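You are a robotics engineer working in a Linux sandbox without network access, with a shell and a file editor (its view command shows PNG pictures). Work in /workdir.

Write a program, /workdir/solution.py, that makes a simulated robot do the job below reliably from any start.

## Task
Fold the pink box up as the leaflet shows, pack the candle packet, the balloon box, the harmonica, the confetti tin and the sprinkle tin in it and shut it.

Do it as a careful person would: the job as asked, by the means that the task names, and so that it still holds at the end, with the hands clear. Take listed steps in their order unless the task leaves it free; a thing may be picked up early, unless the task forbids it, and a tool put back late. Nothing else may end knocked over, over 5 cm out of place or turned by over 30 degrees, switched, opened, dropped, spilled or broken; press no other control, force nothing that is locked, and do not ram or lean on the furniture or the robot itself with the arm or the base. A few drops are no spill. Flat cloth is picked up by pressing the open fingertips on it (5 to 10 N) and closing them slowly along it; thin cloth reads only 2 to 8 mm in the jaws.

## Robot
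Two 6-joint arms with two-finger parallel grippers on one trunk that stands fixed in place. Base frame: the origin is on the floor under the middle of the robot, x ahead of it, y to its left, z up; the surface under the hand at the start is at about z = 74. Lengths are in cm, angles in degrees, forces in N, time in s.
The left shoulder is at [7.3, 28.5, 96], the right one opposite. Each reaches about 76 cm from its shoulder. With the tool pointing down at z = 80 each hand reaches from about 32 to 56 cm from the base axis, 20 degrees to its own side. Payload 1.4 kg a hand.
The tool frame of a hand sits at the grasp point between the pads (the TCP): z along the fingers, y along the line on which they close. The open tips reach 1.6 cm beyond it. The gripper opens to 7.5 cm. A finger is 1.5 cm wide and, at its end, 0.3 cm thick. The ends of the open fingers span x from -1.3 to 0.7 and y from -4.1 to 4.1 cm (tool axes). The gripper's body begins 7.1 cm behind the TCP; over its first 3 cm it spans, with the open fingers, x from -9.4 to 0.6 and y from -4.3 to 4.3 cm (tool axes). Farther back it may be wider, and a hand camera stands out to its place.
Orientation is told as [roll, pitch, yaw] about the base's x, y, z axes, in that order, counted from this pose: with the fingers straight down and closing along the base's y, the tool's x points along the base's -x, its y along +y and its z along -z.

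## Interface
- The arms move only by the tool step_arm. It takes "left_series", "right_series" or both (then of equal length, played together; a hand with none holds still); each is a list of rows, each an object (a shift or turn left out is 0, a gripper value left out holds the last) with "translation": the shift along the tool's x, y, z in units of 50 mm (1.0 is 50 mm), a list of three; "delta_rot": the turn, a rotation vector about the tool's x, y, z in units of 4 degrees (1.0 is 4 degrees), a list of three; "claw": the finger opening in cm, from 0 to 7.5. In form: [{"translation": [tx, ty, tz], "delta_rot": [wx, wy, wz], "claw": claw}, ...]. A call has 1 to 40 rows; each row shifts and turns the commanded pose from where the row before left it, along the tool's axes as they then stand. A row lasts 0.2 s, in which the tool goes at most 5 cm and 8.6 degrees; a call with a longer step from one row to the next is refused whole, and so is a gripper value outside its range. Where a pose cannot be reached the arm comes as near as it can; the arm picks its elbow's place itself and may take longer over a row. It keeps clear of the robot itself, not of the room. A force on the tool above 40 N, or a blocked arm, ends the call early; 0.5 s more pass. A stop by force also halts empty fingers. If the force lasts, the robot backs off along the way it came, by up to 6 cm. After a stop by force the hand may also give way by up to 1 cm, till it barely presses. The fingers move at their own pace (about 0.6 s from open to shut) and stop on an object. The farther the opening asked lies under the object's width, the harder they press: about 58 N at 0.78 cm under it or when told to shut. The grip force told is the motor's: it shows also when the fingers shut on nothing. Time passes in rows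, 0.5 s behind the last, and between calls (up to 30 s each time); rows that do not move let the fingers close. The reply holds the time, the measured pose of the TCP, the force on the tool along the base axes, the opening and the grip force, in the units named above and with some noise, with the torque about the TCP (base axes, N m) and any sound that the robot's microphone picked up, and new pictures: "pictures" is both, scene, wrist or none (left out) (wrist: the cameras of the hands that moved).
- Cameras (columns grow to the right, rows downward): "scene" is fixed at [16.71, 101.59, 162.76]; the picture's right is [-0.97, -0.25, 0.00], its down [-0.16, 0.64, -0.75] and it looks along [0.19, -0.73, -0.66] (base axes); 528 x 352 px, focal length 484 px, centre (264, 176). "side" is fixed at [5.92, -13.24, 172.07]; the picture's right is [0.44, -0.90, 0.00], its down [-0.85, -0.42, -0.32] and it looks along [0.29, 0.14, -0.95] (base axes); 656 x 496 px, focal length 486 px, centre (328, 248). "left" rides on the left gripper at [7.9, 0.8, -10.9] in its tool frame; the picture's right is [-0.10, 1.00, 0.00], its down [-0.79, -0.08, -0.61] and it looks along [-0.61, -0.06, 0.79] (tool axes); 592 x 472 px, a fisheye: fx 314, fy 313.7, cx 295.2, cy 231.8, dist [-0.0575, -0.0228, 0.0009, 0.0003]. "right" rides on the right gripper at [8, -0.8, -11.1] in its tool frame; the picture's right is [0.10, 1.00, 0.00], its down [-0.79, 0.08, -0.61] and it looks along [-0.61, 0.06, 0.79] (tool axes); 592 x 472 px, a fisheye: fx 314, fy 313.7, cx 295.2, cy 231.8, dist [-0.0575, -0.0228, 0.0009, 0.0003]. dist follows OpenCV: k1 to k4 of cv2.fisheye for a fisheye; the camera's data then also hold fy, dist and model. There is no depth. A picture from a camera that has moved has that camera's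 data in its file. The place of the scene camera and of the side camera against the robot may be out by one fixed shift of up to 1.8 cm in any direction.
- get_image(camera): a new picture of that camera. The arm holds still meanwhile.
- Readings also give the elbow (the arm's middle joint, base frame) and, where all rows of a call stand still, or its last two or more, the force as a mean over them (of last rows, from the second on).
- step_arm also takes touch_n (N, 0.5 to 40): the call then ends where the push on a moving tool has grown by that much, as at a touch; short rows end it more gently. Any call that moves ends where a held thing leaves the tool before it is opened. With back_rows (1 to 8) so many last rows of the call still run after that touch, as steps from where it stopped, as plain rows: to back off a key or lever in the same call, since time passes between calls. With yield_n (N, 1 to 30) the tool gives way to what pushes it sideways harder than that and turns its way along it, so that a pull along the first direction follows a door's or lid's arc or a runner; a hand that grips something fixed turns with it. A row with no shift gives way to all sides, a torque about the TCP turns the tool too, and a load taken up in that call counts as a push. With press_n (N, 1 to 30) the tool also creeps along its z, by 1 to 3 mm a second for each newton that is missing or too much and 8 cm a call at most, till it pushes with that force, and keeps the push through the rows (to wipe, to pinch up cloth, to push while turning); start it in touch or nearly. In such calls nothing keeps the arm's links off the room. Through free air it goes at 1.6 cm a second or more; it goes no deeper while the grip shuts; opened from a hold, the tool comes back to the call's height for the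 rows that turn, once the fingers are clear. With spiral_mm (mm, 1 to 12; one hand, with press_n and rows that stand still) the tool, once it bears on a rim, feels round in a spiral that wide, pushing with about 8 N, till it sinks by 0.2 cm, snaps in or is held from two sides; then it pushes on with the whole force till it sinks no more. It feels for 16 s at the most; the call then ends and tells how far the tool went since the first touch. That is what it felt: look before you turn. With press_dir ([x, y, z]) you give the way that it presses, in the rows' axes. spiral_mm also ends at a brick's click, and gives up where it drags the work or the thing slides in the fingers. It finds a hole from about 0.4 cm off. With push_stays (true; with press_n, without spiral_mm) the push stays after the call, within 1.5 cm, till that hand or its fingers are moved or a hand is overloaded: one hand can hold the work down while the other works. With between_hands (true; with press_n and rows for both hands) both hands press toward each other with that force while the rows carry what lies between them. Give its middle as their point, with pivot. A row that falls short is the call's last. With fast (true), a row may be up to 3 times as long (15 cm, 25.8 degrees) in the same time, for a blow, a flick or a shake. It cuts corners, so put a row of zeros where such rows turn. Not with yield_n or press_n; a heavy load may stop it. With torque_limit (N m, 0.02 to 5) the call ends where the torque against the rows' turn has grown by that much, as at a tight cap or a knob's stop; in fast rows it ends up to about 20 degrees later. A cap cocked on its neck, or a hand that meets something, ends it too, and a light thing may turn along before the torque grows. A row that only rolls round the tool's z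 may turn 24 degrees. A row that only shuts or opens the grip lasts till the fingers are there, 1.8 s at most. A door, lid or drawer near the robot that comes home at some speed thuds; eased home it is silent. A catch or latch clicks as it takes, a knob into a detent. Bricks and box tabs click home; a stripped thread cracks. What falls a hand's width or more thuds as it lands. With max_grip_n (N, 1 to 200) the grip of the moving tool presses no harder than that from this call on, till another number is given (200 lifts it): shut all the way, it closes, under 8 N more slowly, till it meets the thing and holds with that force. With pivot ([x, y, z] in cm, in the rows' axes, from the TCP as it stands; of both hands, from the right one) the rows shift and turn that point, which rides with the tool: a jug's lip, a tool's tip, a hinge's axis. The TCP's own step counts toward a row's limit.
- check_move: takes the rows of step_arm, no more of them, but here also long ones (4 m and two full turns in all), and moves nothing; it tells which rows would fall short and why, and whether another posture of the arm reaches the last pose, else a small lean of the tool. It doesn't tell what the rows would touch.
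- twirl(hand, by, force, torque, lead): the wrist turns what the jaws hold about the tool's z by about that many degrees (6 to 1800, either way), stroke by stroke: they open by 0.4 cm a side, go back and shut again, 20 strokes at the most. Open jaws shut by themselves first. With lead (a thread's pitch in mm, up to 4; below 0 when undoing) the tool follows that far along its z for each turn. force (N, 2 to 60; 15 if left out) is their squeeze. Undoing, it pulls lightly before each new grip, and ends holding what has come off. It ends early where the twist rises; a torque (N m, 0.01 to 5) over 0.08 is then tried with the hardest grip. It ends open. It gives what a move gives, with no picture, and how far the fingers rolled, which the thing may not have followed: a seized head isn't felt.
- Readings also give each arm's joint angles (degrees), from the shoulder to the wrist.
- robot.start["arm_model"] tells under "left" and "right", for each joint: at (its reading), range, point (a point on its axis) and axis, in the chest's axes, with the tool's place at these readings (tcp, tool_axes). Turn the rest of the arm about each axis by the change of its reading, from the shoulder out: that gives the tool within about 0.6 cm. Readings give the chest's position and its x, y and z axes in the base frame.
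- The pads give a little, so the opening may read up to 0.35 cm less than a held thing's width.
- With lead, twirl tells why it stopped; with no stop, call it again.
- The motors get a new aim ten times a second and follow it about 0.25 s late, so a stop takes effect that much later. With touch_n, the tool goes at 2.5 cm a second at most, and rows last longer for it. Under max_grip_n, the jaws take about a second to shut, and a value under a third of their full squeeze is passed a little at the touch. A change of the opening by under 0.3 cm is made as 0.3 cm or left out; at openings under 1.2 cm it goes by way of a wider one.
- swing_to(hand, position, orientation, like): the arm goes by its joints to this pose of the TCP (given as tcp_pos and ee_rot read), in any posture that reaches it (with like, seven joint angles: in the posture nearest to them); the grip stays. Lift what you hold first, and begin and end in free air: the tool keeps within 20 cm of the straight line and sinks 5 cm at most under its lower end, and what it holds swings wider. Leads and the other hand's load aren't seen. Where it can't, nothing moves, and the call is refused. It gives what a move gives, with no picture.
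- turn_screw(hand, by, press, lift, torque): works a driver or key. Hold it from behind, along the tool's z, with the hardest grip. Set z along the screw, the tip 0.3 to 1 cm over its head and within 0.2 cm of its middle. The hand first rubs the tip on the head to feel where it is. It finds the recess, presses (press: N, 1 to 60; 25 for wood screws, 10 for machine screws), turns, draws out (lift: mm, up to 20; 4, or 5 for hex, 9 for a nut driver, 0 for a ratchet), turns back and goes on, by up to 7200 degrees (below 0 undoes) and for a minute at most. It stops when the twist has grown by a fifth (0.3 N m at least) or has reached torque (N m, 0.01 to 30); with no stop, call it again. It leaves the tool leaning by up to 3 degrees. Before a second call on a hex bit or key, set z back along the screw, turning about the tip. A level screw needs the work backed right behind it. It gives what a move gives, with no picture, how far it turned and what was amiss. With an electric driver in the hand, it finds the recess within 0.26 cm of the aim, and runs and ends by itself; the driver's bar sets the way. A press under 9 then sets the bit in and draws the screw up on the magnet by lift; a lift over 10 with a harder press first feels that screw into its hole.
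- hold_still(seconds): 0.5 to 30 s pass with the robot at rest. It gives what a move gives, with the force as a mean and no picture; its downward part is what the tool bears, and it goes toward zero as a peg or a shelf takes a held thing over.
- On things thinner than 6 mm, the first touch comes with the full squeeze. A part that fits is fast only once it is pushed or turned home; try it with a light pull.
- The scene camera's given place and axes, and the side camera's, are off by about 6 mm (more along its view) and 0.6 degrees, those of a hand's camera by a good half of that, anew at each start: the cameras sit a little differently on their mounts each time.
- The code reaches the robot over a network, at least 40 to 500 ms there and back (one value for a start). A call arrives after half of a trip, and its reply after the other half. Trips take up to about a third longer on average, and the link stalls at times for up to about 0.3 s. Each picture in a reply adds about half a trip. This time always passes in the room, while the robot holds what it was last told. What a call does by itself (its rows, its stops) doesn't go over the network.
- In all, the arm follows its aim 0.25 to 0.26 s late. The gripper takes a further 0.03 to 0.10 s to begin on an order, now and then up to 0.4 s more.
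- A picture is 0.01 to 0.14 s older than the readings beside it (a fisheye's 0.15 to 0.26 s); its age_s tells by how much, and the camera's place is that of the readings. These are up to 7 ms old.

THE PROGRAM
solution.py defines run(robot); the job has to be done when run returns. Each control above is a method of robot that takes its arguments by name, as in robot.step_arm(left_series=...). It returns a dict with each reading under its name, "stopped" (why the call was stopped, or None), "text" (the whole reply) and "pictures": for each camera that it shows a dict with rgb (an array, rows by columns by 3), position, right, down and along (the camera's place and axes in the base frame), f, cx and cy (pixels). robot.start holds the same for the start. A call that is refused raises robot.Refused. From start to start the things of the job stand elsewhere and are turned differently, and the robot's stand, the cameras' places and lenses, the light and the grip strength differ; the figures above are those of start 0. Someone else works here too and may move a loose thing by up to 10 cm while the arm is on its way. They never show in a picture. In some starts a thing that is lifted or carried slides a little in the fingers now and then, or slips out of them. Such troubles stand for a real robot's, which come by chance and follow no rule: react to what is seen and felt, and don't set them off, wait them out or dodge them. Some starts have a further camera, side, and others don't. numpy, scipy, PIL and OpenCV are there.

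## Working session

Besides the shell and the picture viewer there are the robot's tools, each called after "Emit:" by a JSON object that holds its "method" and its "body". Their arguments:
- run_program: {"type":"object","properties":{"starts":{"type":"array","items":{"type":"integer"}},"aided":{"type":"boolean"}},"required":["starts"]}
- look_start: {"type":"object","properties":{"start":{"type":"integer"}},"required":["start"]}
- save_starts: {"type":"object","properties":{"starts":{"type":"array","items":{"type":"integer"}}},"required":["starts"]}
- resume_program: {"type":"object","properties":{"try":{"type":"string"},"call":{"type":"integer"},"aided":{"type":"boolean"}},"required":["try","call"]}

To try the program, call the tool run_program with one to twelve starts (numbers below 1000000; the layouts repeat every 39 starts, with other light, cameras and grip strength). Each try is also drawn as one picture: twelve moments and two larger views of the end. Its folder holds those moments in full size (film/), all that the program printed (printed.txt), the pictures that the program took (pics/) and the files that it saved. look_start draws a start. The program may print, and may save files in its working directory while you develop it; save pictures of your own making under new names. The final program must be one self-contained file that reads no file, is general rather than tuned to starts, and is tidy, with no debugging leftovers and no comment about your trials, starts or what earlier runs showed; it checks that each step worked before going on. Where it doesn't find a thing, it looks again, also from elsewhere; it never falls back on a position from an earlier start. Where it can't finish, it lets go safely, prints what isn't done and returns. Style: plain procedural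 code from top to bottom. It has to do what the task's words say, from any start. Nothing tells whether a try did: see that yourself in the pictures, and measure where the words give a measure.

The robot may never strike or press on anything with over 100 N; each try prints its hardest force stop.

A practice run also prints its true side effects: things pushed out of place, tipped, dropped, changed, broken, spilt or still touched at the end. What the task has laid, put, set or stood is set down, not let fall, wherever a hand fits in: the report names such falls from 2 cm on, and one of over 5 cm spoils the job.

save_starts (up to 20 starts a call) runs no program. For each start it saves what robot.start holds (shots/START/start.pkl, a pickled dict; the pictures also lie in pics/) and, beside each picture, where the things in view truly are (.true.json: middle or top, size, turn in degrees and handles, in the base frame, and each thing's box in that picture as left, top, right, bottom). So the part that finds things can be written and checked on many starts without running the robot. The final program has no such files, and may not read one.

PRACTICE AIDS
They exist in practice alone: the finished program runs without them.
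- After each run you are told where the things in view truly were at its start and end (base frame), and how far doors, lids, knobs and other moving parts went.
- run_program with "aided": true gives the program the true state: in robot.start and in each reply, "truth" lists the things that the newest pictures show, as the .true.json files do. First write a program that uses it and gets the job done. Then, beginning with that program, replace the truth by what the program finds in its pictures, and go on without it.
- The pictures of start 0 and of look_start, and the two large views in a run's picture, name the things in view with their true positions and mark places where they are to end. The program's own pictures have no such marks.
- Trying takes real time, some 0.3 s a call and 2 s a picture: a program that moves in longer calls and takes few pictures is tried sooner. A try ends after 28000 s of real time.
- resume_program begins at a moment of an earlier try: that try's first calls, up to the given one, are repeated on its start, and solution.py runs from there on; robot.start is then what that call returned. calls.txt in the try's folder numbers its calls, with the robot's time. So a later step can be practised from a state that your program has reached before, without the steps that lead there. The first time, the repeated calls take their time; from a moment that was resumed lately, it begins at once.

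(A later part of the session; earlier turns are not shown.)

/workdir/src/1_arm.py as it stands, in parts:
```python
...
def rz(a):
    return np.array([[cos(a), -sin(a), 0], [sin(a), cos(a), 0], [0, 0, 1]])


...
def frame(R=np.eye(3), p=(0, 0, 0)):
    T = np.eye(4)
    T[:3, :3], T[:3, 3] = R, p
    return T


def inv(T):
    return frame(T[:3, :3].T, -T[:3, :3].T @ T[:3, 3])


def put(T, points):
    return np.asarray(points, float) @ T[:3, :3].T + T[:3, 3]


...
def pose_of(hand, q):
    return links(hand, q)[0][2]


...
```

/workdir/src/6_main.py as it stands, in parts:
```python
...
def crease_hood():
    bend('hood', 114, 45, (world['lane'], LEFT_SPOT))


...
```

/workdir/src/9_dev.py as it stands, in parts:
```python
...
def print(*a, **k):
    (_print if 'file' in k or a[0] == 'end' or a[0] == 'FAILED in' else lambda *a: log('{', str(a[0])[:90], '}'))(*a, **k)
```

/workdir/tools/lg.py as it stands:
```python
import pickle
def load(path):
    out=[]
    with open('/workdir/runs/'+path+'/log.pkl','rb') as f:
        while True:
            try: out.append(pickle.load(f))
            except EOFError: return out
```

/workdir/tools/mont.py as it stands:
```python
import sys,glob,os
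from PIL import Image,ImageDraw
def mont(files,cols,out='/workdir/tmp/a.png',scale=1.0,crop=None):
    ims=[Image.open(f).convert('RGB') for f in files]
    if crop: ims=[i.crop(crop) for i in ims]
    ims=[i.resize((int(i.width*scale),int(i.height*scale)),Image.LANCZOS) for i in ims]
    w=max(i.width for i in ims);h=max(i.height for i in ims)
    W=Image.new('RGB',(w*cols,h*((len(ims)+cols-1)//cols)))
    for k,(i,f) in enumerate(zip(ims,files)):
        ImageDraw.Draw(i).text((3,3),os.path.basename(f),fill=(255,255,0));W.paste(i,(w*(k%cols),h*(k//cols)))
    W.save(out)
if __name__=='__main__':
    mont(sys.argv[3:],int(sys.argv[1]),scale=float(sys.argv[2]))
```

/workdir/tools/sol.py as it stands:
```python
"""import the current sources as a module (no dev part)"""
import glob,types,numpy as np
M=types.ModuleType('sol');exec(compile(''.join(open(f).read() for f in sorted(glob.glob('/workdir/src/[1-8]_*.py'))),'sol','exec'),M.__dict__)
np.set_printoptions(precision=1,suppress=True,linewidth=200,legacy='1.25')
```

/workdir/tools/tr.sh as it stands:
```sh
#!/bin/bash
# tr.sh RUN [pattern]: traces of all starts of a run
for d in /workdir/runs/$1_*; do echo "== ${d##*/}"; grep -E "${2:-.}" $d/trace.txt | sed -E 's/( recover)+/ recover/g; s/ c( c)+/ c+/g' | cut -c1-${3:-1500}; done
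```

Emit:
{"method": "run_program", "body": {"starts": [32,3,23,11], "aided": true}}

```text
start 32: the program ran to its end; ended at 1573 s after 653 calls; force stops 1, the hardest at 40 N; side effects: none; picture: runs/116_start32/film.png
truly, at the start (base frame, cm): pink box middle [44.0, 9.8, 74.1], turned 15.0 degrees; candle packet middle [54.3, -30.5, 74.8], turned 23.0 degrees; pink box inside top [44.0, 9.9, 74.3], turned 15.0 degrees; balloon box middle [54.0, -11.6, 74.9], turned -99.0 degrees; harmonica middle [36.4, -12.3, 74.8], turned 165.0 degrees; confetti tin middle [40.0, -21.0, 74.8], turned 108.0 degrees; sprinkle tin middle [51.5, -20.6, 74.9], turned 158.0 degrees; pink box left side middle [32.8, 6.7, 74.1], turned to 0.0 degrees (shut 90.0, open 0.0); pink box left back ear middle [30.6, 14.9, 74.1], turned to 0.0 degrees (shut 90.0, open 0.0); pink box left front ear middle [35.1, -1.7, 74.1], turned to 0.0 degrees (shut 90.0, open 0.0); pink box back wall middle [41.7, 18.1, 74.1], turned to -0.0 degrees (shut 90.0, open 0.0); pink box left lid wing middle [29.3, 23.3, 74.1], turned to 0.0 degrees (shut 90.0, open 0.0); pink box front wall middle [46.3, 1.4, 74.1], turned to -0.0 degrees (shut 90.0, open 0.0); pink box lid middle [39.6, 25.9, 74.1], turned to -0.0 degrees (shut 90.0, open 0.0); pink box wall top middle [46.9, -0.8, 74.1], turned to -0.0 degrees (shut 90.0, open 0.0); pink box inner wall middle [47.5, -2.9, 74.1], turned to 0.0 degrees (shut 90.0, open 0.0)
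truly, at the end (base frame, cm): pink box middle [41.5, 0.7, 74.1], turned 7.0 degrees; candle packet middle [45.1, -0.7, 75.1], turned 98.0 degrees; pink box inside top [41.5, 0.8, 74.3], turned 7.0 degrees; balloon box middle [35.7, 1.4, 75.2], turned -83.0 degrees; harmonica middle [37.4, -2.7, 75.1], turned -176.0 degrees; confetti tin middle [45.8, 3.8, 75.1], turned -172.0 degrees; sprinkle tin middle [40.9, 4.2, 75.2], turned 167.0 degrees; pink box back wall middle [40.7, 7.4, 76.1], turned to 87.0 degrees (shut 90.0, open 0.0); pink box left back ear middle [33.4, 6.1, 76.0], turned to 89.4 degrees (shut 90.0, open 0.0); pink box left front ear middle [35.2, -6.5, 76.0], turned to 89.5 degrees (shut 90.0, open 0.0); pink box right back ear middle [48.1, 7.9, 76.1], turned to 89.3 degrees (shut 90.0, open 0.0); pink box wall top middle [42.3, -5.6, 78.1], turned to 90.5 degrees (shut 90.0, open 0.0); pink box front wall middle [42.3, -6.0, 76.1], turned to 89.2 degrees (shut 90.0, open 0.0); pink box inner wall middle [42.2, -5.3, 76.1], turned to 88.5 degrees (shut 90.0, open 0.0); pink box lid flap middle [42.2, -4.8, 75.9], turned to 83.3 degrees (shut 90.0, open 0.0); pink box lid middle [41.4, 1.4, 77.7], turned to 96.1 degrees (shut 90.0, open 0.0)
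truly, parts that move: pink box left side turns from 90 (shut) to 0 (open) degrees: 0 at the start, 0 to 91.9 on the way, 91.9 at the end; pink box left back ear turns from 90 (shut) to 0 (open) degrees: 0 at the start, 0 to 172 on the way, 89.4 at the end; pink box left front ear turns from 90 (shut) to 0 (open) degrees: 0 at the start, 0 to 113.7 on the way, 89.5 at the end; pink box back wall turns from 90 (shut) to 0 (open) degrees: -0 at the start, -0.2 to 90.7 on the way, 87 at the end; pink box left lid wing turns from 90 (shut) to 0 (open) degrees: 0 at the start, 0 to 92.6 on the way, 89.8 at the end; pink box front wall turns from 90 (shut) to 0 (open) degrees: -0 at the start, -0.1 to 91.4 on the way, 89.2 at the end; pink box lid turns from 90 (shut) to 0 (open) degrees: -0 at the start, -0.9 to 96.1 on the way, 96.1 at the end; pink box wall top turns from 90 (shut) to 0 (open) degrees: -0 at the start, -0 to 93.5 on the way, 90.5 at the end
end 653 {'sL': 92, 'feL': 90, 'beL': 92, 'fr': 89, 'top': 90, 'in': 88, 'back': 86, 'lid': 96, 'wL': 90, 'sR': 90, 'feR': 90, 'beR': 91, 'wR': 88, 'flap': 83}

start 3: the program ran to its end; ended at 917 s after 431 calls; force stops 0; side effects: none; picture: runs/116_start3/film.png
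truly, at the start (base frame, cm): pink box middle [45.5, 26.0, 74.1], turned 29.0 degrees; candle packet middle [57.8, 2.0, 74.8], turned -92.0 degrees; pink box inside top [45.5, 26.1, 74.3], turned 29.0 degrees; balloon box middle [44.9, -6.3, 74.9], turned -101.0 degrees; harmonica middle [33.3, -5.0, 74.8], turned 139.0 degrees; confetti tin middle [25.6, 21.7, 74.8], turned -16.0 degrees; sprinkle tin middle [25.3, 3.3, 74.9], turned -106.0 degrees; pink box left back ear middle [31.3, 27.8, 74.1], turned to 0.0 degrees (shut 90.0, open 0.0); pink box left side middle [35.4, 20.3, 74.1], turned to 0.0 degrees (shut 90.0, open 0.0); pink box left lid wing middle [28.0, 35.7, 74.1], turned to 0.0 degrees (shut 90.0, open 0.0); pink box back wall middle [41.3, 33.5, 74.1], turned to -0.0 degrees (shut 90.0, open 0.0); pink box left front ear middle [39.7, 12.7, 74.1], turned to 0.0 degrees (shut 90.0, open 0.0); pink box lid middle [37.4, 40.6, 74.1], turned to -0.0 degrees (shut 90.0, open 0.0); pink box front wall middle [49.7, 18.4, 74.1], turned to -0.0 degrees (shut 90.0, open 0.0); pink box wall top middle [50.8, 16.4, 74.1], turned to -0.0 degrees (shut 90.0, open 0.0); pink box lid flap middle [33.7, 47.3, 74.1], turned to 0.0 degrees (shut 90.0, open 0.0)
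truly, at the end (base frame, cm): pink box middle [39.0, 16.8, 74.2], turned 2.0 degrees; candle packet middle [38.9, -13.7, 74.8], turned -64.0 degrees; pink box inside top [39.0, 17.0, 74.3], turned 2.0 degrees; balloon box middle [48.7, -13.5, 74.9], turned -69.0 degrees; harmonica middle [32.8, -21.7, 74.8], turned -163.0 degrees; confetti tin middle [42.6, -23.5, 74.8], turned -67.0 degrees; sprinkle tin middle [42.8, -33.5, 74.9], turned 174.0 degrees; pink box inner wall middle [39.3, 9.3, 79.0], turned to 66.9 degrees (shut 90.0, open 0.0); pink box wall top middle [39.4, 7.8, 77.6], turned to 25.3 degrees (shut 90.0, open 0.0); pink box front wall middle [39.3, 9.0, 75.7], turned to 52.6 degrees (shut 90.0, open 0.0); pink box left front ear middle [30.8, 9.7, 77.0], turned to 77.8 degrees (shut 90.0, open 0.0); pink box right front ear middle [47.9, 10.4, 77.0], turned to 79.3 degrees (shut 90.0, open 0.0); pink box left side middle [28.4, 16.4, 75.9], turned to 60.8 degrees (shut 90.0, open 0.0); pink box right side middle [49.7, 17.3, 75.8], turned to 59.4 degrees (shut 90.0, open 0.0); pink box back wall middle [38.7, 25.5, 74.2], turned to -0.0 degrees (shut 90.0, open 0.0); pink box left back ear middle [28.1, 25.0, 75.8], turned to 0.0 degrees (shut 90.0, open 0.0)
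truly, parts that move: pink box left back ear turns from 90 (shut) to 0 (open) degrees: 0 at the start, 0 to 0.1 on the way, 0 at the end; pink box left side turns from 90 (shut) to 0 (open) degrees: 0 at the start, 0 to 89 on the way, 60.8 at the end; pink box left lid wing turns from 90 (shut) to 0 (open) degrees: 0 at the start, 0 to 0 on the way, 0 at the end; pink box back wall turns from 90 (shut) to 0 (open) degrees: -0 at the start, -0.1 to 1.2 on the way, -0 at the end; pink box left front ear turns from 90 (shut) to 0 (open) degrees: 0 at the start, 0 to 122.2 on the way, 77.8 at the end; pink box lid turns from 90 (shut) to 0 (open) degrees: -0 at the start, -0 to 0.1 on the way, 0.1 at the end; pink box front wall turns from 90 (shut) to 0 (open) degrees: -0 at the start, -0.8 to 91.6 on the way, 52.6 at the end; pink box wall top turns from 90 (shut) to 0 (open) degrees: -0 at the start, -0 to 73.6 on the way, 25.3 at the end
FAILED in close_front 429 locking the front wall

start 23: the program ran to its end; ended at 388 s after 219 calls; force stops 0; side effects: none; picture: runs/116_start23/film.png
truly, at the start (base frame, cm): pink box middle [33.2, 10.0, 74.1], turned -7.0 degrees; candle packet middle [20.9, -24.7, 74.8], turned 101.0 degrees; pink box inside top [33.2, 10.2, 74.3], turned -7.0 degrees; balloon box middle [46.6, -20.2, 74.9], turned -77.0 degrees; harmonica middle [38.8, -23.8, 74.8], turned -105.0 degrees; confetti tin middle [36.5, -13.9, 74.8], turned -20.0 degrees; sprinkle tin middle [28.9, -16.5, 74.9], turned -125.0 degrees; pink box front wall middle [32.2, 1.5, 74.1], turned to -0.0 degrees (shut 90.0, open 0.0); pink box wall top middle [31.9, -0.8, 74.1], turned to -0.0 degrees (shut 90.0, open 0.0); pink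 box inner wall middle [31.6, -3.0, 74.1], turned to 0.0 degrees (shut 90.0, open 0.0); pink box left front ear middle [20.6, 2.7, 74.1], turned to 0.0 degrees (shut 90.0, open 0.0); pink box left side middle [21.7, 11.4, 74.1], turned to 0.0 degrees (shut 90.0, open 0.0); pink box right front ear middle [43.7, -0.1, 74.1], turned to 0.0 degrees (shut 90.0, open 0.0); pink box back wall middle [34.3, 18.6, 74.1], turned to -0.0 degrees (shut 90.0, open 0.0); pink box left back ear middle [22.7, 19.9, 74.1], turned to 0.0 degrees (shut 90.0, open 0.0); pink box right side middle [44.7, 8.6, 74.1], turned to 0.0 degrees (shut 90.0, open 0.0)
truly, at the end (base frame, cm): pink box middle [37.0, 24.0, 74.2], turned 0.0 degrees; candle packet middle [20.9, -24.7, 74.8], turned 101.0 degrees; pink box inside top [37.0, 24.2, 74.3], turned 0.0 degrees; balloon box middle [46.6, -20.2, 74.9], turned -77.0 degrees; harmonica middle [38.8, -23.8, 74.8], turned -105.0 degrees; confetti tin middle [36.5, -13.9, 74.8], turned -20.0 degrees; sprinkle tin middle [28.9, -16.5, 74.9], turned -125.0 degrees; pink box left side middle [25.4, 24.1, 74.2], turned to 0.2 degrees (shut 90.0, open 0.0); pink box left front ear middle [25.3, 15.4, 74.2], turned to 0.0 degrees (shut 90.0, open 0.0); pink box left back ear middle [25.5, 32.7, 74.2], turned to 0.1 degrees (shut 90.0, open 0.0); pink box front wall middle [36.9, 15.4, 74.2], turned to 0.0 degrees (shut 90.0, open 0.0); pink box back wall middle [37.1, 32.7, 74.2], turned to 0.0 degrees (shut 90.0, open 0.0); pink box wall top middle [36.9, 13.1, 74.2], turned to 0.0 degrees (shut 90.0, open 0.0); pink box inner wall middle [36.9, 10.9, 74.2], turned to 0.0 degrees (shut 90.0, open 0.0); pink box left lid wing middle [26.5, 41.1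, 74.2], turned to 0.0 degrees (shut 90.0, open 0.0); pink box lid middle [37.1, 40.8, 74.2], turned to -0.0 degrees (shut 90.0, open 0.0)
truly, parts that move: pink box front wall turns from 90 (shut) to 0 (open) degrees: -0 at the start, -0 to 0.2 on the way, 0 at the end; pink box wall top turns from 90 (shut) to 0 (open) degrees: -0 at the start, -0 to -0 on the way, 0 at the end; pink box inner wall turns from 90 (shut) to 0 (open) degrees: 0 at the start, 0 to 0 on the way, 0 at the end; pink box left front ear turns from 90 (shut) to 0 (open) degrees: 0 at the start, 0 to 0 on the way, 0 at the end; pink box left side turns from 90 (shut) to 0 (open) degrees: 0 at the start, 0 to 0.2 on the way, 0.2 at the end; pink box right front ear turns from 90 (shut) to 0 (open) degrees: 0 at the start, 0 to 0 on the way, 0 at the end; pink box back wall turns from 90 (shut) to 0 (open) degrees: -0 at the start, -0 to 0.1 on the way, 0 at the end; pink box left back ear turns from 90 (shut) to 0 (open) degrees: 0 at the start, 0 to 0.1 on the way, 0.1 at the end
FAILED in raise_sides 216 folding the sideL

start 11: the program ran to its end; ended at 344 s after 139 calls; force stops 0; side effects: none; picture: runs/116_start11/film.png
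truly, at the start (base frame, cm): pink box middle [52.3, 17.3, 74.1], turned 11.0 degrees; candle packet middle [57.0, -16.2, 74.8], turned -124.0 degrees; pink box inside top [52.3, 17.5, 74.3], turned 11.0 degrees; balloon box middle [71.6, -2.9, 74.9], turned 73.0 degrees; harmonica middle [47.1, -5.0, 74.8], turned 138.0 degrees; confetti tin middle [60.4, -6.8, 74.8], turned 73.0 degrees; sprinkle tin middle [37.3, -6.2, 74.9], turned 1.0 degrees; pink box left side middle [40.9, 15.1, 74.1], turned to 0.0 degrees (shut 90.0, open 0.0); pink box left back ear middle [39.3, 23.5, 74.1], turned to 0.0 degrees (shut 90.0, open 0.0); pink box left front ear middle [42.6, 6.5, 74.1], turned to 0.0 degrees (shut 90.0, open 0.0); pink box left lid wing middle [38.7, 32.0, 74.1], turned to 0.0 degrees (shut 90.0, open 0.0); pink box back wall middle [50.7, 25.8, 74.1], turned to -0.0 degrees (shut 90.0, open 0.0); pink box front wall middle [53.9, 8.8, 74.1], turned to -0.0 degrees (shut 90.0, open 0.0); pink box wall top middle [54.4, 6.6, 74.1], turned to -0.0 degrees (shut 90.0, open 0.0); pink box lid middle [49.2, 33.7, 74.1], turned to -0.0 degrees (shut 90.0, open 0.0); pink box inner wall middle [54.8, 4.4, 74.1], turned to 0.0 degrees (shut 90.0, open 0.0)
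truly, at the end (base frame, cm): pink box middle [47.2, 26.7, 74.2], turned -2.0 degrees; candle packet middle [57.0, -16.2, 74.8], turned -124.0 degrees; pink box inside top [47.2, 26.9, 74.3], turned -2.0 degrees; balloon box middle [42.4, -18.1, 74.9], turned 85.0 degrees; harmonica middle [44.4, -38.0, 74.8], turned 167.0 degrees; confetti tin middle [44.5, -28.0, 74.8], turned 76.0 degrees; sprinkle tin middle [34.5, -23.9, 74.9], turned 14.0 degrees; pink box left side middle [35.9, 27.1, 75.2], turned to 32.1 degrees (shut 90.0, open 0.0); pink box left front ear middle [35.6, 18.3, 75.2], turned to -0.0 degrees (shut 90.0, open 0.0); pink box left back ear middle [36.2, 35.6, 75.2], turned to 0.0 degrees (shut 90.0, open 0.0); pink box left lid wing middle [37.1, 44.0, 74.2], turned to 0.1 degrees (shut 90.0, open 0.0); pink box front wall middle [46.9, 18.1, 74.2], turned to 0.0 degrees (shut 90.0, open 0.0); pink box back wall middle [47.5, 35.3, 74.2], turned to -0.0 degrees (shut 90.0, open 0.0); pink box wall top middle [46.9, 15.8, 74.2], turned to 0.0 degrees (shut 90.0, open 0.0); pink box inner wall middle [46.8, 13.5, 74.2], turned to -0.0 degrees (shut 90.0, open 0.0); pink box lid middle [47.7, 43.4, 74.2], turned to 0.0 degrees (shut 90.0, open 0.0)
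truly, parts that move: pink box left side turns from 90 (shut) to 0 (open) degrees: 0 at the start, 0 to 61.4 on the way, 32.1 at the end; pink box left back ear turns from 90 (shut) to 0 (open) degrees: 0 at the start, 0 to 0 on the way, 0 at the end; pink box left front ear turns from 90 (shut) to 0 (open) degrees: 0 at the start, 0 to 0 on the way, -0 at the end; pink box left lid wing turns from 90 (shut) to 0 (open) degrees: 0 at the start, 0 to 0.1 on the way, 0.1 at the end; pink box back wall turns from 90 (shut) to 0 (open) degrees: -0 at the start, -0 to -0 on the way, -0 at the end; pink box front wall turns from 90 (shut) to 0 (open) degrees: -0 at the start, -0 to 0.3 on the way, 0 at the end; pink box wall top turns from 90 (shut) to 0 (open) degrees: -0 at the start, -0 to -0 on the way, 0 at the end; pink box lid turns from 90 (shut) to 0 (open) degrees: -0 at the start, -0 to -0 on the way, 0 at the end
FAILED in raise_sides 136 moving the box
```

```bash
cd /workdir; tools/tr.sh 116 . 1300
```

```text
== 116_start11
PREPARE 0: c+ scan_table 
CLEAR_WAY 45: move_thing(balloon box) (bal0.3) (spr1.0 bal0.9) move_thing(confetti tin) (con0.2 can0.2) (spr1.1 bal0.8 con0.8) move_thing(harmonica) (can0.3 har0.4 spr0.0 bal0.0 con0.1) (har0.8 bal1.1 con0.9 can2.0) move_thing(sprinkle tin) (har0.9 spr0.2 bal0.2 con0.2) (can1.8 har1.2 spr0.6 bal0.9 con1.1) 
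RAISE_SIDES 92: [94 sL=0 @52,17/11] [96 sL=0 @52,17/11] prise(sideL) [105 sL=10 @52,17/11] stroke(sideL) >48 [108 sL=16 @52,17/11] stroke(sideL) >58 [111 sL=23 @52,17/11] stroke(sideL) >73 [114 sL=32 @52,17/11] carry(sideL) [116 sL=32 @52,17/11] [119 sL=32 @47,26/-2] carry(sideL) [122 sL=32 @47,26/-2] [125 sL=32 @48,26/-2] carry(sideL) [128 sL=32 @48,26/-2] [131 sL=32 @47,26/-2] carry(sideL) [133 sL=32 @47,26/-2] [136 sL=32 @47,27/-2] 
FAILED moving the box ['    ~~~~~^^^^^^^^^^^^^^^^^^^^^^^^^^^^^^^^^^^^^^^^^^^^^^^^^^^^^^^^^^^^^^^^^^', "    insist('moving the box', lambda: gap(box, world['box'])[0] < 2 and gap(box, world['box'])[1] < 6, lambda: carry(name, box))", '  File "solution.py", line 482, in insist'] recover 
== 116_start23
PREPARE 0: c+ scan_table 
CLEAR_WAY 43: 
RAISE_SIDES 44: [46 sR=0 @33,10/-7] [48 sR=0 @33,10/-7] prise(sideR) [54 sR=9 @33,10/-7] stroke(sideR) >47 [57 sR=17 @33,10/-7] stroke(sideR) >59 [60 sR=23 @32,10/-8] stroke(sideR) >86 [63 sR=36 @31,11/-9] stroke(sideR) >111 [66 sR=54 @30,11/-10] carry(sideR) [68 sR=54 @30,11/-10] [71 sR=54 @39,24/2] [73 sL=0 @39,24/2] [75 sL=0 @39,24/2] prise(sideL) { folding the sideL: row 7 (row 7: the arm would meet the robot's body; short by 0.4 cm and  } recover [82 sL=0 @38,24/1] [84 sL=0 @38,24/1] prise(sideL) { folding the sideL: row 7 (row 7: the arm would meet the robot's body; short by 0.4 cm and  } recover <STOP 87 stopped in row 2 (left hand): the arm was blocked (hand on something o> [90 sL=0 @38,24/1] prise(sideL) { folding the sideL: row 7 (row 7: the arm would meet the robot's body; short by 0.4 cm and  } recover [100 sL=0 @38,24/1] [102 sL=0 @38,24/1] prise(sideL) { folding the sideL: row 7 (row 7: the arm would meet the robot's body; short by 0.6 cm and  } recover [112 sL=0 @38,24/1] [114 sL=0 @38,24/1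] prise(sideL) { folding the sideL: row 7 (row 7: the arm would meet the robot's body; short by 0.6 cm and  } recover [122 sL=0 @38,24/0] [124 sL=0 @38,24/0] prise(sideL) { folding the sideL: row 7 (row 7: the arm would meet the robot's body; short by 0.4 cm and  } recover [134 s
FAILED folding the sideL ['    ~~~~^^^^^^^^^^^^^^^^^^^^^^^^^^^^^^^^^^^^^^^^^^^^^^^^^^^^^^^^^^^', "    insist(f'folding the {name}', done, action, tries=14)", '  File "solution.py", line 482, in insist'] recover 
== 116_start3
PREPARE 0: c+ scan_table 
CLEAR_WAY 43: move_thing(candle packet) (can0.2) (bal0.4 can0.3 har0.7 spr0.6) move_thing(confetti tin) (con0.2) (bal0.7 can0.5 har1.2 con0.3) move_thing(balloon box) (bal0.1 can0.1 con0.2) (bal0.2) move_thing(sprinkle tin) (har0.5 spr0.1) (bal0.9 can0.8 spr0.3 con0.5) move_thing(harmonica) (bal0.3 can0.4 har0.3 con0.5) (bal0.8 har0.5 con0.6 can0.8 spr0.5) 
RAISE_SIDES 108: [110 sL=0 @46,26/29] [112 sL=0 @46,26/29] prise(sideL) [118 sL=10 @45,26/29] stroke(sideL) >48 [121 sL=18 @45,26/29] stroke(sideL) >60 [124 sL=24 @45,26/29] stroke(sideL) >87 [127 sL=42 @45,26/29] stroke(sideL) >110 [130 sL=58 @45,26/29] carry(sideL) [132 sL=58 @45,26/29] [135 sL=58 @38,27/2] [137 sR=0 @38,27/2] [139 sR=0 @38,27/2] prise(sideR) [148 sR=9 @38,27/2] stroke(sideR) >47 [151 sR=18 @38,27/2] stroke(sideR) >60 [154 sR=24 @38,27/2] stroke(sideR) >87 [157 sR=40 @37,27/0] stroke(sideR) >110 [160 sR=54 @36,28/0] 
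FOLD_FRONT_EARS 161: carry(sideL) [163 sL=58 @36,28/0] [166 sL=58 @38,28/1] sweep_ear(L) [168 feL=0 sL=58 @38,28/1] [172 feL=59 sL=58 @38,28/1] sweep_ear(R) [174 feR=0 sR=53 @38,28/1] [178 feR=57 sR=54 @38,28/1] 
CREASE_HOOD 178: [180 fr=0 top=-0 in=-0 @38,28/1] [182 fr=0 top=-0 in=-0 @38,28/1] prise(hood) [191 fr=-0 top=6 in=-1 @38,27/1] stroke(hood) >59 [194 fr=-1 top=13 in=-1 @38,27/1] stroke(hood) >68 [197 fr=-0 top=20 in=-1 @38,28/1] stroke(hood) >74 [200 fr=-0 top=27 in=0 @38,28/1] stroke(hood) >86 [203 fr=0 top=35 in=1 @38,28/0] stroke(hood) >103 [206 fr=0 top=47 in=1 @38,28/1] 
CLOSE_FRONT 207: carry(sideL) [209 sL=58 @38,28/1] [212 sL=58 @40,16/2] c+ anchor [234 fr=0 top? in? @40,16/2] raise_front [237 fr=0 top=47 in=1 @40,16/2] swing(right) >93 stand_near_side [255 fr=87 top=49 in=2 sL=54 sR=51 feL=104 feR=104 @40,16/2] stand_far_side [261 fr=86 top=50 in=2 sL=81 sR=51 feL=91 feR=104 @40,16/2] [267 fr=86 top=50 in=2 sL=79 sR=76 feL=92 feR=93 @40,16/2] roll_hood swing(left) >218 >218 squeeze_front press_home [302 fr=90 top=70 in=108 @39,16/3] [308 fr=52 top=42 in=52 sL=68 sR=66 feL=73 feR=74 @39,17/3] anchor [310 fr=52 top=42 in=52 @39,17/3] raise_front [313 fr=51 top=41 in=52 @39,17/3] stand_near_side [322 fr=88 top=28 in=48 sL=60 sR=56 feL=109 feR=111 @39,17/3] stand_far_side [328 fr=88 top=28 in=48 sL=65 sR=56 feL=105 feR=111 @39,17/3] [335 fr=88 top=28 in=48 sL=65 sR=73 feL=105 feR=91 @39,17/3] roll_hood swing(left) >178 >178 squeeze_front <STOP 366 stopped in row 3 (right hand): the arm was blocked; the commanded pose> { locking the front wall: stopped in row 3 (right hand): the arm was blocked; the commanded  } recover anchor [372 fr=52 top=17 in=60 @39,17/1] raise_front [375 fr=52 top=17 in=60 @39,17/1] stand_near_side [384 fr=88 top=16 in=53 sL=58 sR=54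 feL=102 feR=106 @39,17/1] stand_far_side [388 fr=88 top=16 in=53 sL=71 sR=54 feL=90 feR=105 
FAILED locking the front wall ['                                                                                 ~~~~^^', "    insist('locking the front wall', lambda: angle('inner') > 80 and angle('top') > 85, lock_front, tries=3)", '  File "solution.py", line 482, in insist'] recover 
== 116_start32
PREPARE 0: c+ scan_table 
CLEAR_WAY 45: move_thing(balloon box) (bal0.2 spr0.1 can0.2) (bal0.5 can1.0 con0.7 har1.4 spr1.0) 
RAISE_SIDES 57: [59 sL=0 @44,10/15] [61 sL=0 @44,10/15] prise(sideL) [67 sL=9 @44,10/15] stroke(sideL) >47 [70 sL=17 @44,10/15] stroke(sideL) >59 [73 sL=20 @44,10/15] stroke(sideL) >82 [76 sL=36 @44,10/16] stroke(sideL) >110 [79 sL=55 @44,10/16] carry(sideL) [81 sL=55 @44,10/16] [84 sL=55 @41,25/-2] [86 sR=0 @41,25/-2] [88 sR=0 @41,25/-2] prise(sideR) [94 sR=9 @41,25/-2] stroke(sideR) >47 [97 sR=16 @40,25/-2] stroke(sideR) <STOP 99 stopped in row 11 (left hand): the force on the tool passed its limit > { folding the sideR: stopped in row 11 (left hand): the force on the tool passed its limit a } recover [104 sR=16 @40,25/-3] [106 sR=16 @40,25/-3] stroke(sideR) >58 [109 sR=22 @39,25/-3] stroke(sideR) >84 [112 sR=28 @37,26/-6] stroke(sideR) >94 [115 sR=46 @35,26/-7] carry(sideL) [118 sL=54 @35,26/-7] [121 sL=55 @40,26/-2] [123 sR=46 @40,26/-2] [125 sR=46 @40,26/-2] stroke(sideR) >110 [128 sR=60 @40,26/-2] 
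FOLD_FRONT_EARS 129: sweep_ear(L) [131 feL=0 sL=55 @40,26/-2] [135 feL=58 sL=55 @40,26/-1] sweep_ear(R) [137 feR=0 sR=60 @40,26/-1] <STOP 139 stopped in row 16 (left hand): the held thing left the tool; the comma> [142 feR=57 sR=60 @40,27/-1] 
CREASE_HOOD 142: [144 fr=0 top=-0 in=-0 @40,27/-1] [146 fr=0 top=-0 in=-0 @40,27/-1] prise(hood) [155 fr=-0 top=5 in=-1 @40,27/-1] stroke(hood) >58 [158 fr=0 top=16 in=-1 @40,27/-1] stroke(hood) >73 [161 fr=0 top=24 in=1 @40,27/0] stroke(hood) >83 [164 fr=0 top=36 in=1 @40,27/-1] stroke(hood) >106 [167 fr=0 top=48 in=1 @40,27/-1] 
CLOSE_FRONT 168: carry(sideL) [170 sL=55 @40,27/-1] [173 sL=55 @41,14/0] c+ anchor [195 fr=0 top? in? @41,14/0] raise_front [198 fr=0 top=48 in=1 @41,14/0] swing(right) >89 stand_near_side [216 fr=87 top=50 in=2 sL=52 sR=56 feL=105 feR=105 @41,14/0] stand_far_side [223 fr=87 top=50 in=2 sL=79 sR=56 feL=93 feR=104 @41,14/0] [230 fr=87 top=50 in=2 sL=76 sR=82 feL=94 feR=90 @41,14/0] roll_hood swing(left) >217 >217 squeeze_front <STOP 256 stopped in row 5 (right hand): the held thing left the tool; the comma> press_home [270 fr=90 top=74 in=105 @41,14/1] <click, click> [277 fr=89 top=90 in=88 sL=89 sR=89 feL=90 feR=90 @41,14/1] 
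CREASE_LID 277: [279 flap=0 @41,14/1] [281 flap=0 @41,14/1] prise(flap) [290 flap=3 @41,14/1] prise(flap) [296 flap=10 @41,14/1] stroke(flap) >50 [299 flap=16 @41,13/1] stroke(flap) >58 [302 flap=17 @41,13/1] stroke(flap) >59 [305 flap=24 @41,13/1] stroke(flap) >101 [308 flap=48 @41,13/1] [310 wL=0 @41,13/1] [312 wL=0 @41,13/1] prise(wingL) [321 wL=11 @41,13/1] stroke(wingL) >51 [324 wL=17 @41,13/1] stroke(wingL) >59 [327 wL=23 @41,13/0] stroke(wingL) >123 [330 wL=49 @41,13/-2] stroke(wingL) >160 [333 wL=68 @41,13/-2] stroke(wingL) >160 [336 wL=91 @41,13/-2] [338 wR=0 @41,13/-2] [340 wR=0 @41,13/-2] prise(wingR) [346 wR=6 @41,13/-2] stroke(wingR) >42 [349 wR=12 @41,13/-1] stroke(wingR) >52 [352 wR=19 @41,12/-1] stroke(wingR) >107 [355 wR=38 @39,12/3] stroke(wingR) >160 [359 wR=92 @39,12/4] 
RAISE_BACK 360: carry(sideL) [362 sL=89 @39,12/4] [365 sL=89 @40,13/-1] hold_side [368 @40,13/-1] tuck_ear(R) [376 beR=0 @40,13/-1] [383 beR=91 @40,13/-1] tuck_ear(L) [385 beL=0 @40,13/-1] [392 beL=4 @40,13/0 tilt2] tuck_ear(L) [395 beL=4 @40,13/0] [402 beL=92 @40,13/0] lift_lid [404 back? lid=-0 @40,13/0] [410 back=12 lid? @40,13/0] stand_lid push_lid [412 back? lid=-1 @40,13/0] [415 back=42 lid=7 @40,13/0] free_side 
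PLACE_BOX 416: carry(sideL) [419 sL=89 @40,13/0] [422 sL=89 @40,2/8] 
PACK_ALL 423: move_thing(candle packet) (bal0.4 can0.3) (con0.2 spr0.1) move_thing(balloon box) (bal0.5 con0.7 har1.6 spr0.9) (bal0.1 con0.2 har0.1 spr0.3) move_thing(harmonica) (con0.2 har0.4 spr0.4) (bal0.1 con0.2 har0.2 spr0.2) move_thing(confetti tin) (con0.4 har0.8 spr0.7) (bal0.1 con0.2 har0.3 can0.1) move_thing(sprinkle tin) (spr0.4) (spr1.0 har0.1) 
SHUT 486: shut_lid hold_side [488 @40,2/8] push_lid [494 back? lid=7 @40,2/8] free_side hook_front [499 @40,2/7] [527 back? lid=51 @41,1/4] shut_lid hold_side [529 @41,1/4] push_lid [535 back? lid=51 @41,1/4] free_side hook_front [540 @41,1/4] [567 back? lid=40 @41,1/4] shut_lid hold_side [569 @41,1/4] push_lid [575 back? lid=40 @41,1/4] free_side hook_front [580 @41,1/4] [608 back? lid=39 @41,2/4] shut_lid hold_side [610 @41,2/4] push_lid [618 back? lid=39 @40,2/4] free_side hook_front [623 @41,1/7] [651 back? lid=96 @42,1/7] 
```

```bash
cd /workdir; for d in runs/116_*; do echo $d $(stat -c '%y' $d/prepare.ck $d/trace.txt $d/film.png | cut -c12-19) $(ls $d/pics/*.png | wc -l); done; ls runs/116_start32; head -5 runs/116_start32/calls.txt; du -sh runs; df -h /workdir | tail -1
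```

```text
runs/116_start11 17:30:02 17:33:54 00:00:00 45
runs/116_start23 17:29:53 17:34:35 00:00:00 60
runs/116_start3 17:29:45 17:48:02 00:00:00 91
runs/116_start32 17:30:03 18:04:38 00:00:00 141
calls.txt
clear_way.ck
close_front.ck
crease_hood.ck
crease_lid.ck
film
film.png
fold_front_ears.ck
log.pkl
pack_all.ck
pics
place_box.ck
prepare.ck
printed.txt
raise_back.ck
raise_sides.ck
shut.ck
solution.py
trace.txt
1 0.9 s swing_to
2 2.0 s swing_to
3 4.7 s step_arm
4 5.0 s get_image
5 7.6 s step_arm
1.8G	runs
/dev/vda        252G  3.4G   78G   5% /
```

```bash
cd /workdir; stat -c '%y %n' runs/116_start32/*.ck | sort | awk '{print substr($2,1,8), $4}' | sed 's#runs/116_start32/##' | tr '\n' ' '; python tools/mont.py 1 1 runs/116_start32/film.png; python -c "
from PIL import Image;print(Image.open('tmp/a.png').size)"
```

```text
17:30:03 prepare.ck 17:30:33 clear_way.ck 17:34:20 raise_sides.ck 17:34:57 fold_front_ears.ck 17:36:24 crease_hood.ck 17:42:20 close_front.ck 17:46:59 crease_lid.ck 17:51:06 raise_back.ck 17:51:35 place_box.ck 17:54:31 pack_all.ck 18:04:45 shut.ck (1280, 1000)
```

View /workdir/tmp/a.png

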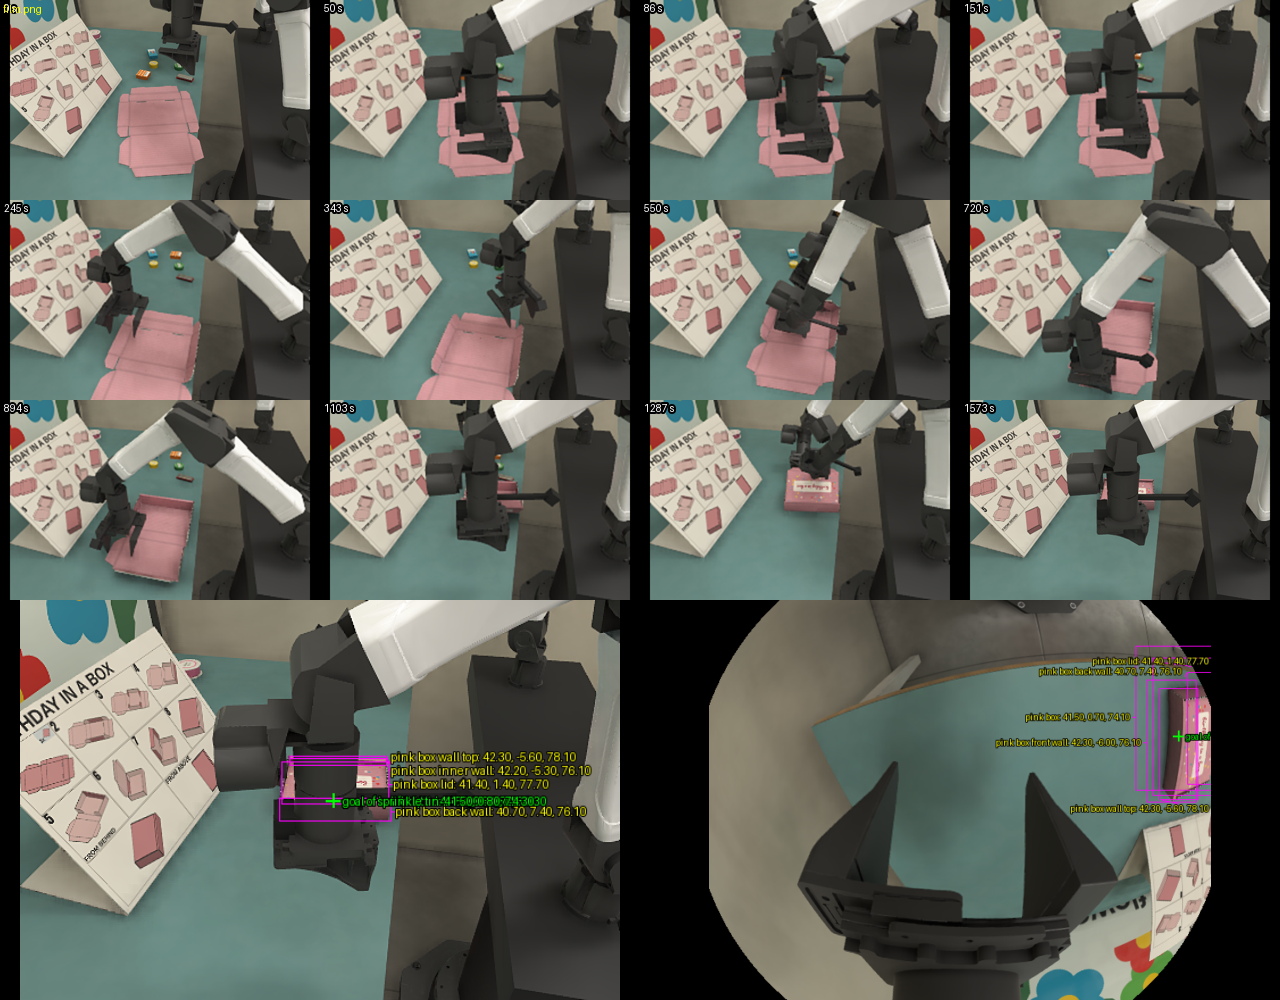

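```bash
cd /workdir; cat tools/calls.py; python tools/calls.py 116_start11 115 125; python tools/calls.py 116_start23 76 80
```

```text
"""calls.py RUN HAND FROM TO: per call reading, force, joint error of command"""
import sys;sys.path.insert(0,'/workdir/tools')
from lg import load
from sol import *
run,h,a,b=sys.argv[1],sys.argv[2],int(sys.argv[3]),int(sys.argv[4]);cmd=None
import pickle,glob
for e in load(run):
    if e[0]!='call':continue
    r=e[4]
    if e[2]=='swing_to' and e[3]['hand']==h:
        o=e[3]['orientation'];cmd=M.frame(M.rz(o[2])@M.ry(o[1])@M.rx(o[0])@M.DOWN,e[3]['position'])
    rows=e[3].get(h+'_series',[]) if e[2]=='step_arm' else []
    for row in rows: cmd=None if cmd is None else cmd@M.row_pose(row)
    if a<=e[1]<=b and rows:
        q=np.delete(np.array(r[h+'_joint angles']),2);qc=None if cmd is None else M.joints_of(h,cmd)
        print(e[1],len(rows),np.array(r[h+'_tcp_pos']),'F',np.array(r[h+'_contact_force']).round(),'w',r[h+'_grip_width'],'g',round(r[h+'_grasp_force']),'dq',None if qc is None else qc-q,(r['stopped'] or '')[:40],r.get('heard') or '')
    if r.get('stopped'):
        o=r[h+'_ee_rot'];cmd=M.frame(M.rz(o[2])@M.ry(o[1])@M.rx(o[0])@M.DOWN,r[h+'_tcp_pos'])Traceback (most recent call last):
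  File "/workdir/tools/calls.py", line 5, in <module>
    run,h,a,b=sys.argv[1],sys.argv[2],int(sys.argv[3]),int(sys.argv[4]);cmd=None
                                                           ~~~~~~~~^^^
IndexError: list index out of range
Traceback (most recent call last):
  File "/workdir/tools/calls.py", line 5, in <module>
    run,h,a,b=sys.argv[1],sys.argv[2],int(sys.argv[3]),int(sys.argv[4]);cmd=None
                                                           ~~~~~~~~^^^
IndexError: list index out of range
```

```bash
cd /workdir; python tools/calls.py 116_start11 left 115 125; python tools/calls.py 116_start23 left 76 80; cat tools/lg.py; ls runs/116_start11/pics | grep png | tail -8
```

```text
115 12 [38.  13.8 83.2] F [ 2. -1. -1.] w 4.76 g 0 dq [ 0.1 -1.   0.4 -0.2  0.5  0.2]  
117 12 [41.2 14.5 78.7] F [-1.  1.  5.] w 0.2 g 58 dq [-0.2  1.2 -0.3  1.1 -1.9 -0.3]  
118 16 [30.6 26.7 82.2] F [ 0.  1. -1.] w 4.69 g 0 dq [-0.3 -0.8 -0.8  0.6  0.2 -0. ]  
120 40 [33.5 26.  83.3] F [-0.  0. -0.] w 4.69 g 0 dq [-0.5 -0.5  0.1 -0.  -0.6  0.5]  
121 1 [33.5 26.  83.3] F [ 1. -1.  1.] w 4.69 g 0 dq [-0.4 -0.5  0.1 -0.  -0.6  0.5]  
123 12 [36.8 25.6 78.7] F [-2.  1.  4.] w 0.2 g 57 dq [ 0.3  0.9 -0.3  2.5  1.2  0.2]  
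124 8 [30.6 26.7 82.1] F [-0. -1. -2.] w 4.73 g 0 dq [-0.3 -0.5 -1.3  1.1  0.  -0.4]  
76 3 [27.3 23.3 76.5] F [0. 0. 1.] w 5.97 g 0 dq [ 0.   0.2  0.5 -0.2  0.2  0.1]  
77 9 [26.6 23.6 75.7] F [ 3.  2. 22.] w 5.91 g 0 dq [ 0.1  4.2  3.2  5.3  4.3 -0.8]  
78 10 [23.  24.2 81.8] F [-1.  2. -0.] w 7.41 g 0 dq [ 0.5  0.6 -0.3  2.1  1.5  0.3]  
import pickle
def load(path):
    out=[]
    with open('/workdir/runs/'+path+'/log.pkl','rb') as f:
        while True:
            try: out.append(pickle.load(f))
            except EOFError: return out
148_left.png
151_left.png
155_left.png
158_left.png
162_left.png
165_left.png
167_left.png
170_left.png
```

```bash
cd /workdir; cat > tmp/q.py <<'E'
import sys;sys.path.insert(0,'tools')
from lg import load
for e in load('116_start23'):
    if e[0]=='call' and 75<=e[1]<=81: print(e[1],e[2],{k:(len(v) if isinstance(v,list) else v) for k,v in e[3].items()},e[4].get('left_tcp_pos'),e[4].get('left_ee_rot'),e[4].get('left_joint angles'),[v for k,v in e[4].items() if 'reach' in k])
E
python tmp/q.py
```

```text
75 get_image {'camera': 'left'} None None None []
76 step_arm {'left_series': 3} [27.29, 23.3, 76.53] [-2.4, 2.2, 95.5] [5.0, 10.4, 0.0, 152.2, 14.6, 88.3, 100.6] []
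77 step_arm {'left_series': 9} [26.65, 23.6, 75.65] [-1.1, 1.3, 95.4] [4.9, 12.7, 0.0, 152.7, 13.3, 88.9, 100.3] ["row 7 (row 7: the arm would meet the robot's body; short by 0.4 cm and 1.0 degrees)"]
78 step_arm {'left_series': 10, 'max_grip_n': 200} [23.04, 24.19, 81.8] [8.1, -2.9, 94.5] [6.2, -1.4, 0.0, 146.3, 43.6, 91.3, 101.0] []
79 swing_to {'hand': 'left', 'position': 3, 'like': 7, 'orientation': 3} [23.05, 24.18, 81.8] [8.1, -2.8, 94.5] [6.1, -1.4, 0.0, 146.3, 43.6, 91.3, 100.9] []
80 swing_to {'hand': 'right', 'position': 3, 'like': 7, 'orientation': 3} [23.04, 24.18, 81.8] [8.2, -2.8, 94.5] [6.1, -1.4, 0.0, 146.3, 43.6, 91.3, 100.9] []
81 step_arm {'left_series': 6} [28.04, 23.3, 82.98] [0.9, 2.1, 95.6] [4.4, 0.2, 0.0, 141.6, 38.7, 87.8, 100.0] []
```

```bash
cd /workdir; python tools/calls.py 116_start3 left 300 308; python tools/calls.py 116_start32 left 269 277; ls runs/116_start3/pics | grep png | tail -14 | tr '\n' ' '; cat > tmp/q.py <<'E'
import sys;sys.path.insert(0,'tools')
from lg import load
from sol import *
for run,a,b in (('116_start3',302,308),('116_start32',270,277)):
  for e in load(run):
    if e[0]=='look' and e[1]==a: B=e[4]['box'];g=e[4]['gauge'];t={x['name']:x for x in e[4]['truth']}['pink box'];B=g@M.frame(M.rz(t['yaw']),[*t['centre'][:2],74]);off=e[4]['tool']
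  import pickle
  A=pickle.load(open(f'runs/{run}/crease_hood.ck','rb'))[0]
  for e in load(run):
    if e[0]=='call' and a-1<=e[1]<=b and 'left_joint angles' in e[4]:
        T=M.pose_of('left',np.delete(np.array(e[4]['left_joint angles']),2)+A['left']['offset']);print(e[1],np.round(M.put(M.inv(B)@T,[0,0,1.6]),2).tolist(),(M.inv(B)@T)[:3,2])
E
python tmp/q.py
```

```text
301 24 [39.5 10.5 88.9] F [-1.  0.  0.] w 0.0 g 42 dq [ 0.4 -0.4 -1.8  1.4  0.6 -0.2]  
303 8 [39.3 10.4 80. ] F [ 1. -1.  3.] w 0.0 g 42 dq [ 0.1  0.9 -0.5  0.7  0.2  0.4]  
304 2 [39.3 10.4 80. ] F [-3.  0.  1.] w 0.0 g 42 dq [-0.3  0.7 -0.8  1.2  0.2  0.4]  
305 2 [39.5 10.7 80.3] F [ 1. -1.  0.] w 0.0 g 42 dq [-0.4 -0.8 -0.7  0.9  0.2  0.3]  
306 22 [39.  10.8 79.5] F [-1. -2. 33.] w 0.0 g 42 dq [-0.2  9.   4.3 -5.7 -6.3  0.3]  
307 10 [39.4 11.  87.2] F [ 1.  1. -1.] w 0.0 g 42 dq [ 0.1 -0.7 -1.9  1.4  0.1  0.4]  
269 25 [40.6  7.7 89.1] F [-0.  0. -1.] w 0.0 g 34 dq [ 0.1 -1.4 -0.1  0.3  0.1 -0.8]  
271 8 [40.4  7.5 80.3] F [-0.  1.  0.] w 0.0 g 35 dq [-0.   0.6  0.4 -0.1  0.1  0.1]  
272 2 [40.3  7.7 80.4] F [ 1. -0.  0.] w 0.0 g 35 dq [-0.3 -0.8  0.4  0.2  0.1 -0.1]  
273 2 [40.3  7.9 80.3] F [1. 0. 0.] w 0.0 g 35 dq [-0.3 -0.8  0.1  0.2 -0.5 -0.3]  
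274 2 [40.6  7.8 80.5] F [ 0.  0. -1.] w 0.0 g 34 dq [-0.4 -0.8 -0.5  0.3 -0.5 -0.6]  
275 22 [40.3  7.9 79. ] F [ 0.  0. 29.] w 0.0 g 35 dq [-0.1  7.8  4.8 -5.  -6.  -0.3]  click, click
276 10 [40.6  7.9 87.4] F [ 0.  0. -1.] w 0.0 g 35 dq [-0.1 -1.5 -0.2  0.4  0.2 -0.3]  
310_left.png 347_left.png 353_left.png 355_left.png 359_right.png 368_left.png 374_left.png 382_left.png 420_left.png 423_right.png 433_left.png 437_left.png 444_left.png 478_left.png 301 [0.03, -5.95, 13.4] [ 0. -0. -1.]
303 [-0.13, -6.1, 4.49] [ 0. -0. -1.]
304 [-0.08, -6.05, 4.5] [ 0.  0. -1.]
305 [0.04, -5.8, 4.74] [ 0.  0. -1.]
306 [-0.4, -5.57, 4.01] [-0.  0. -1.]
307 [0.03, -5.47, 11.65] [ 0.  0. -1.]
269 [0.16, -5.93, 13.46] [-0.  0. -1.]
271 [-0.07, -6.18, 4.63] [ 0.  0. -1.]
272 [-0.16, -5.94, 4.72] [-0.  0. -1.]
273 [-0.21, -5.7, 4.6] [-0.  0. -1.]
274 [0.04, -5.8, 4.77] [ 0.  0. -1.]
275 [-0.19, -5.71, 3.3] [-0.  0. -1.]
276 [0.18, -5.76, 11.75] [-0.  0. -1.]
```

```bash
cd /workdir; cat > tmp/q.py <<'E'
import sys;sys.path.insert(0,'tools')
from lg import load
for e in load('116_start3'):
    if e[0]=='call' and 296<=e[1]<=308: print(e[1],e[2],[(t['name'][9:],t.get('now')) for t in e[4].get('truth',[]) if 'now' in t][:4], list(e[4].keys()) if e[1]==296 else '')
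E
python tmp/q.py
```

```text
296 step_arm [('front wall', 89.8), ('inner wall', 107.2), ('wall top', 73.1), ('left front ear', 89.5)] ['stopped', 'text', 'time_s', 'left_tcp_pos', 'left_ee_rot', 'left_contact_force', 'left_mean force', 'left_moment', 'left_grip_width', 'left_grasp_force', 'left_joint angles', 'left_elbow', 'right_tcp_pos', 'right_ee_rot', 'right_contact_force', 'right_mean force', 'right_moment', 'right_grip_width', 'right_grasp_force', 'right_joint angles', 'right_elbow', "right joints allow a turn about the tool's z of", 'chest position', 'chest axes', 'truth']
297 step_arm [('front wall', 89.8), ('inner wall', 106.7), ('wall top', 73.6), ('left front ear', 89.5)] 
298 step_arm [('inner wall', 107.8), ('front wall', 89.6), ('wall top', 70.2), ('left front ear', 89.5)] 
299 step_arm [('wall top', 70.2), ('inner wall', 107.8), ('front wall', 89.6), ('right front ear', 89.5)] 
300 step_arm [('right front ear', 89.5), ('wall top', 70.2), ('right side', 87.8), ('inner wall', 107.8)] 
301 step_arm [('wall top', 70.2), ('inner wall', 107.8), ('front wall', 89.6), ('right front ear', 89.5)] 
302 get_image [('wall top', 70.2), ('inner wall', 107.8), ('front wall', 89.6), ('right front ear', 89.5)] 
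303 step_arm [('wall top', 70.1), ('inner wall', 107.7), ('front wall', 89.6), ('left front ear', 89.5)] 
304 step_arm [('wall top', 70.1), ('inner wall', 107.6), ('front wall', 89.6), ('left front ear', 89.5)] 
305 step_arm [('wall top', 48.2), ('inner wall', 57.5), ('front wall', 80.3), ('left front ear', 87.2)] 
306 step_arm [('wall top', 50.9), ('inner wall', 52.6), ('front wall', 76.8), ('left front ear', 86.2)] 
307 step_arm [('inner wall', 52.0), ('wall top', 41.5), ('front wall', 51.8), ('left front ear', 72.7)] 
308 get_image [('inner wall', 52.0), ('wall top', 41.5), ('front wall', 51.8), ('left front ear', 72.7)] 
```

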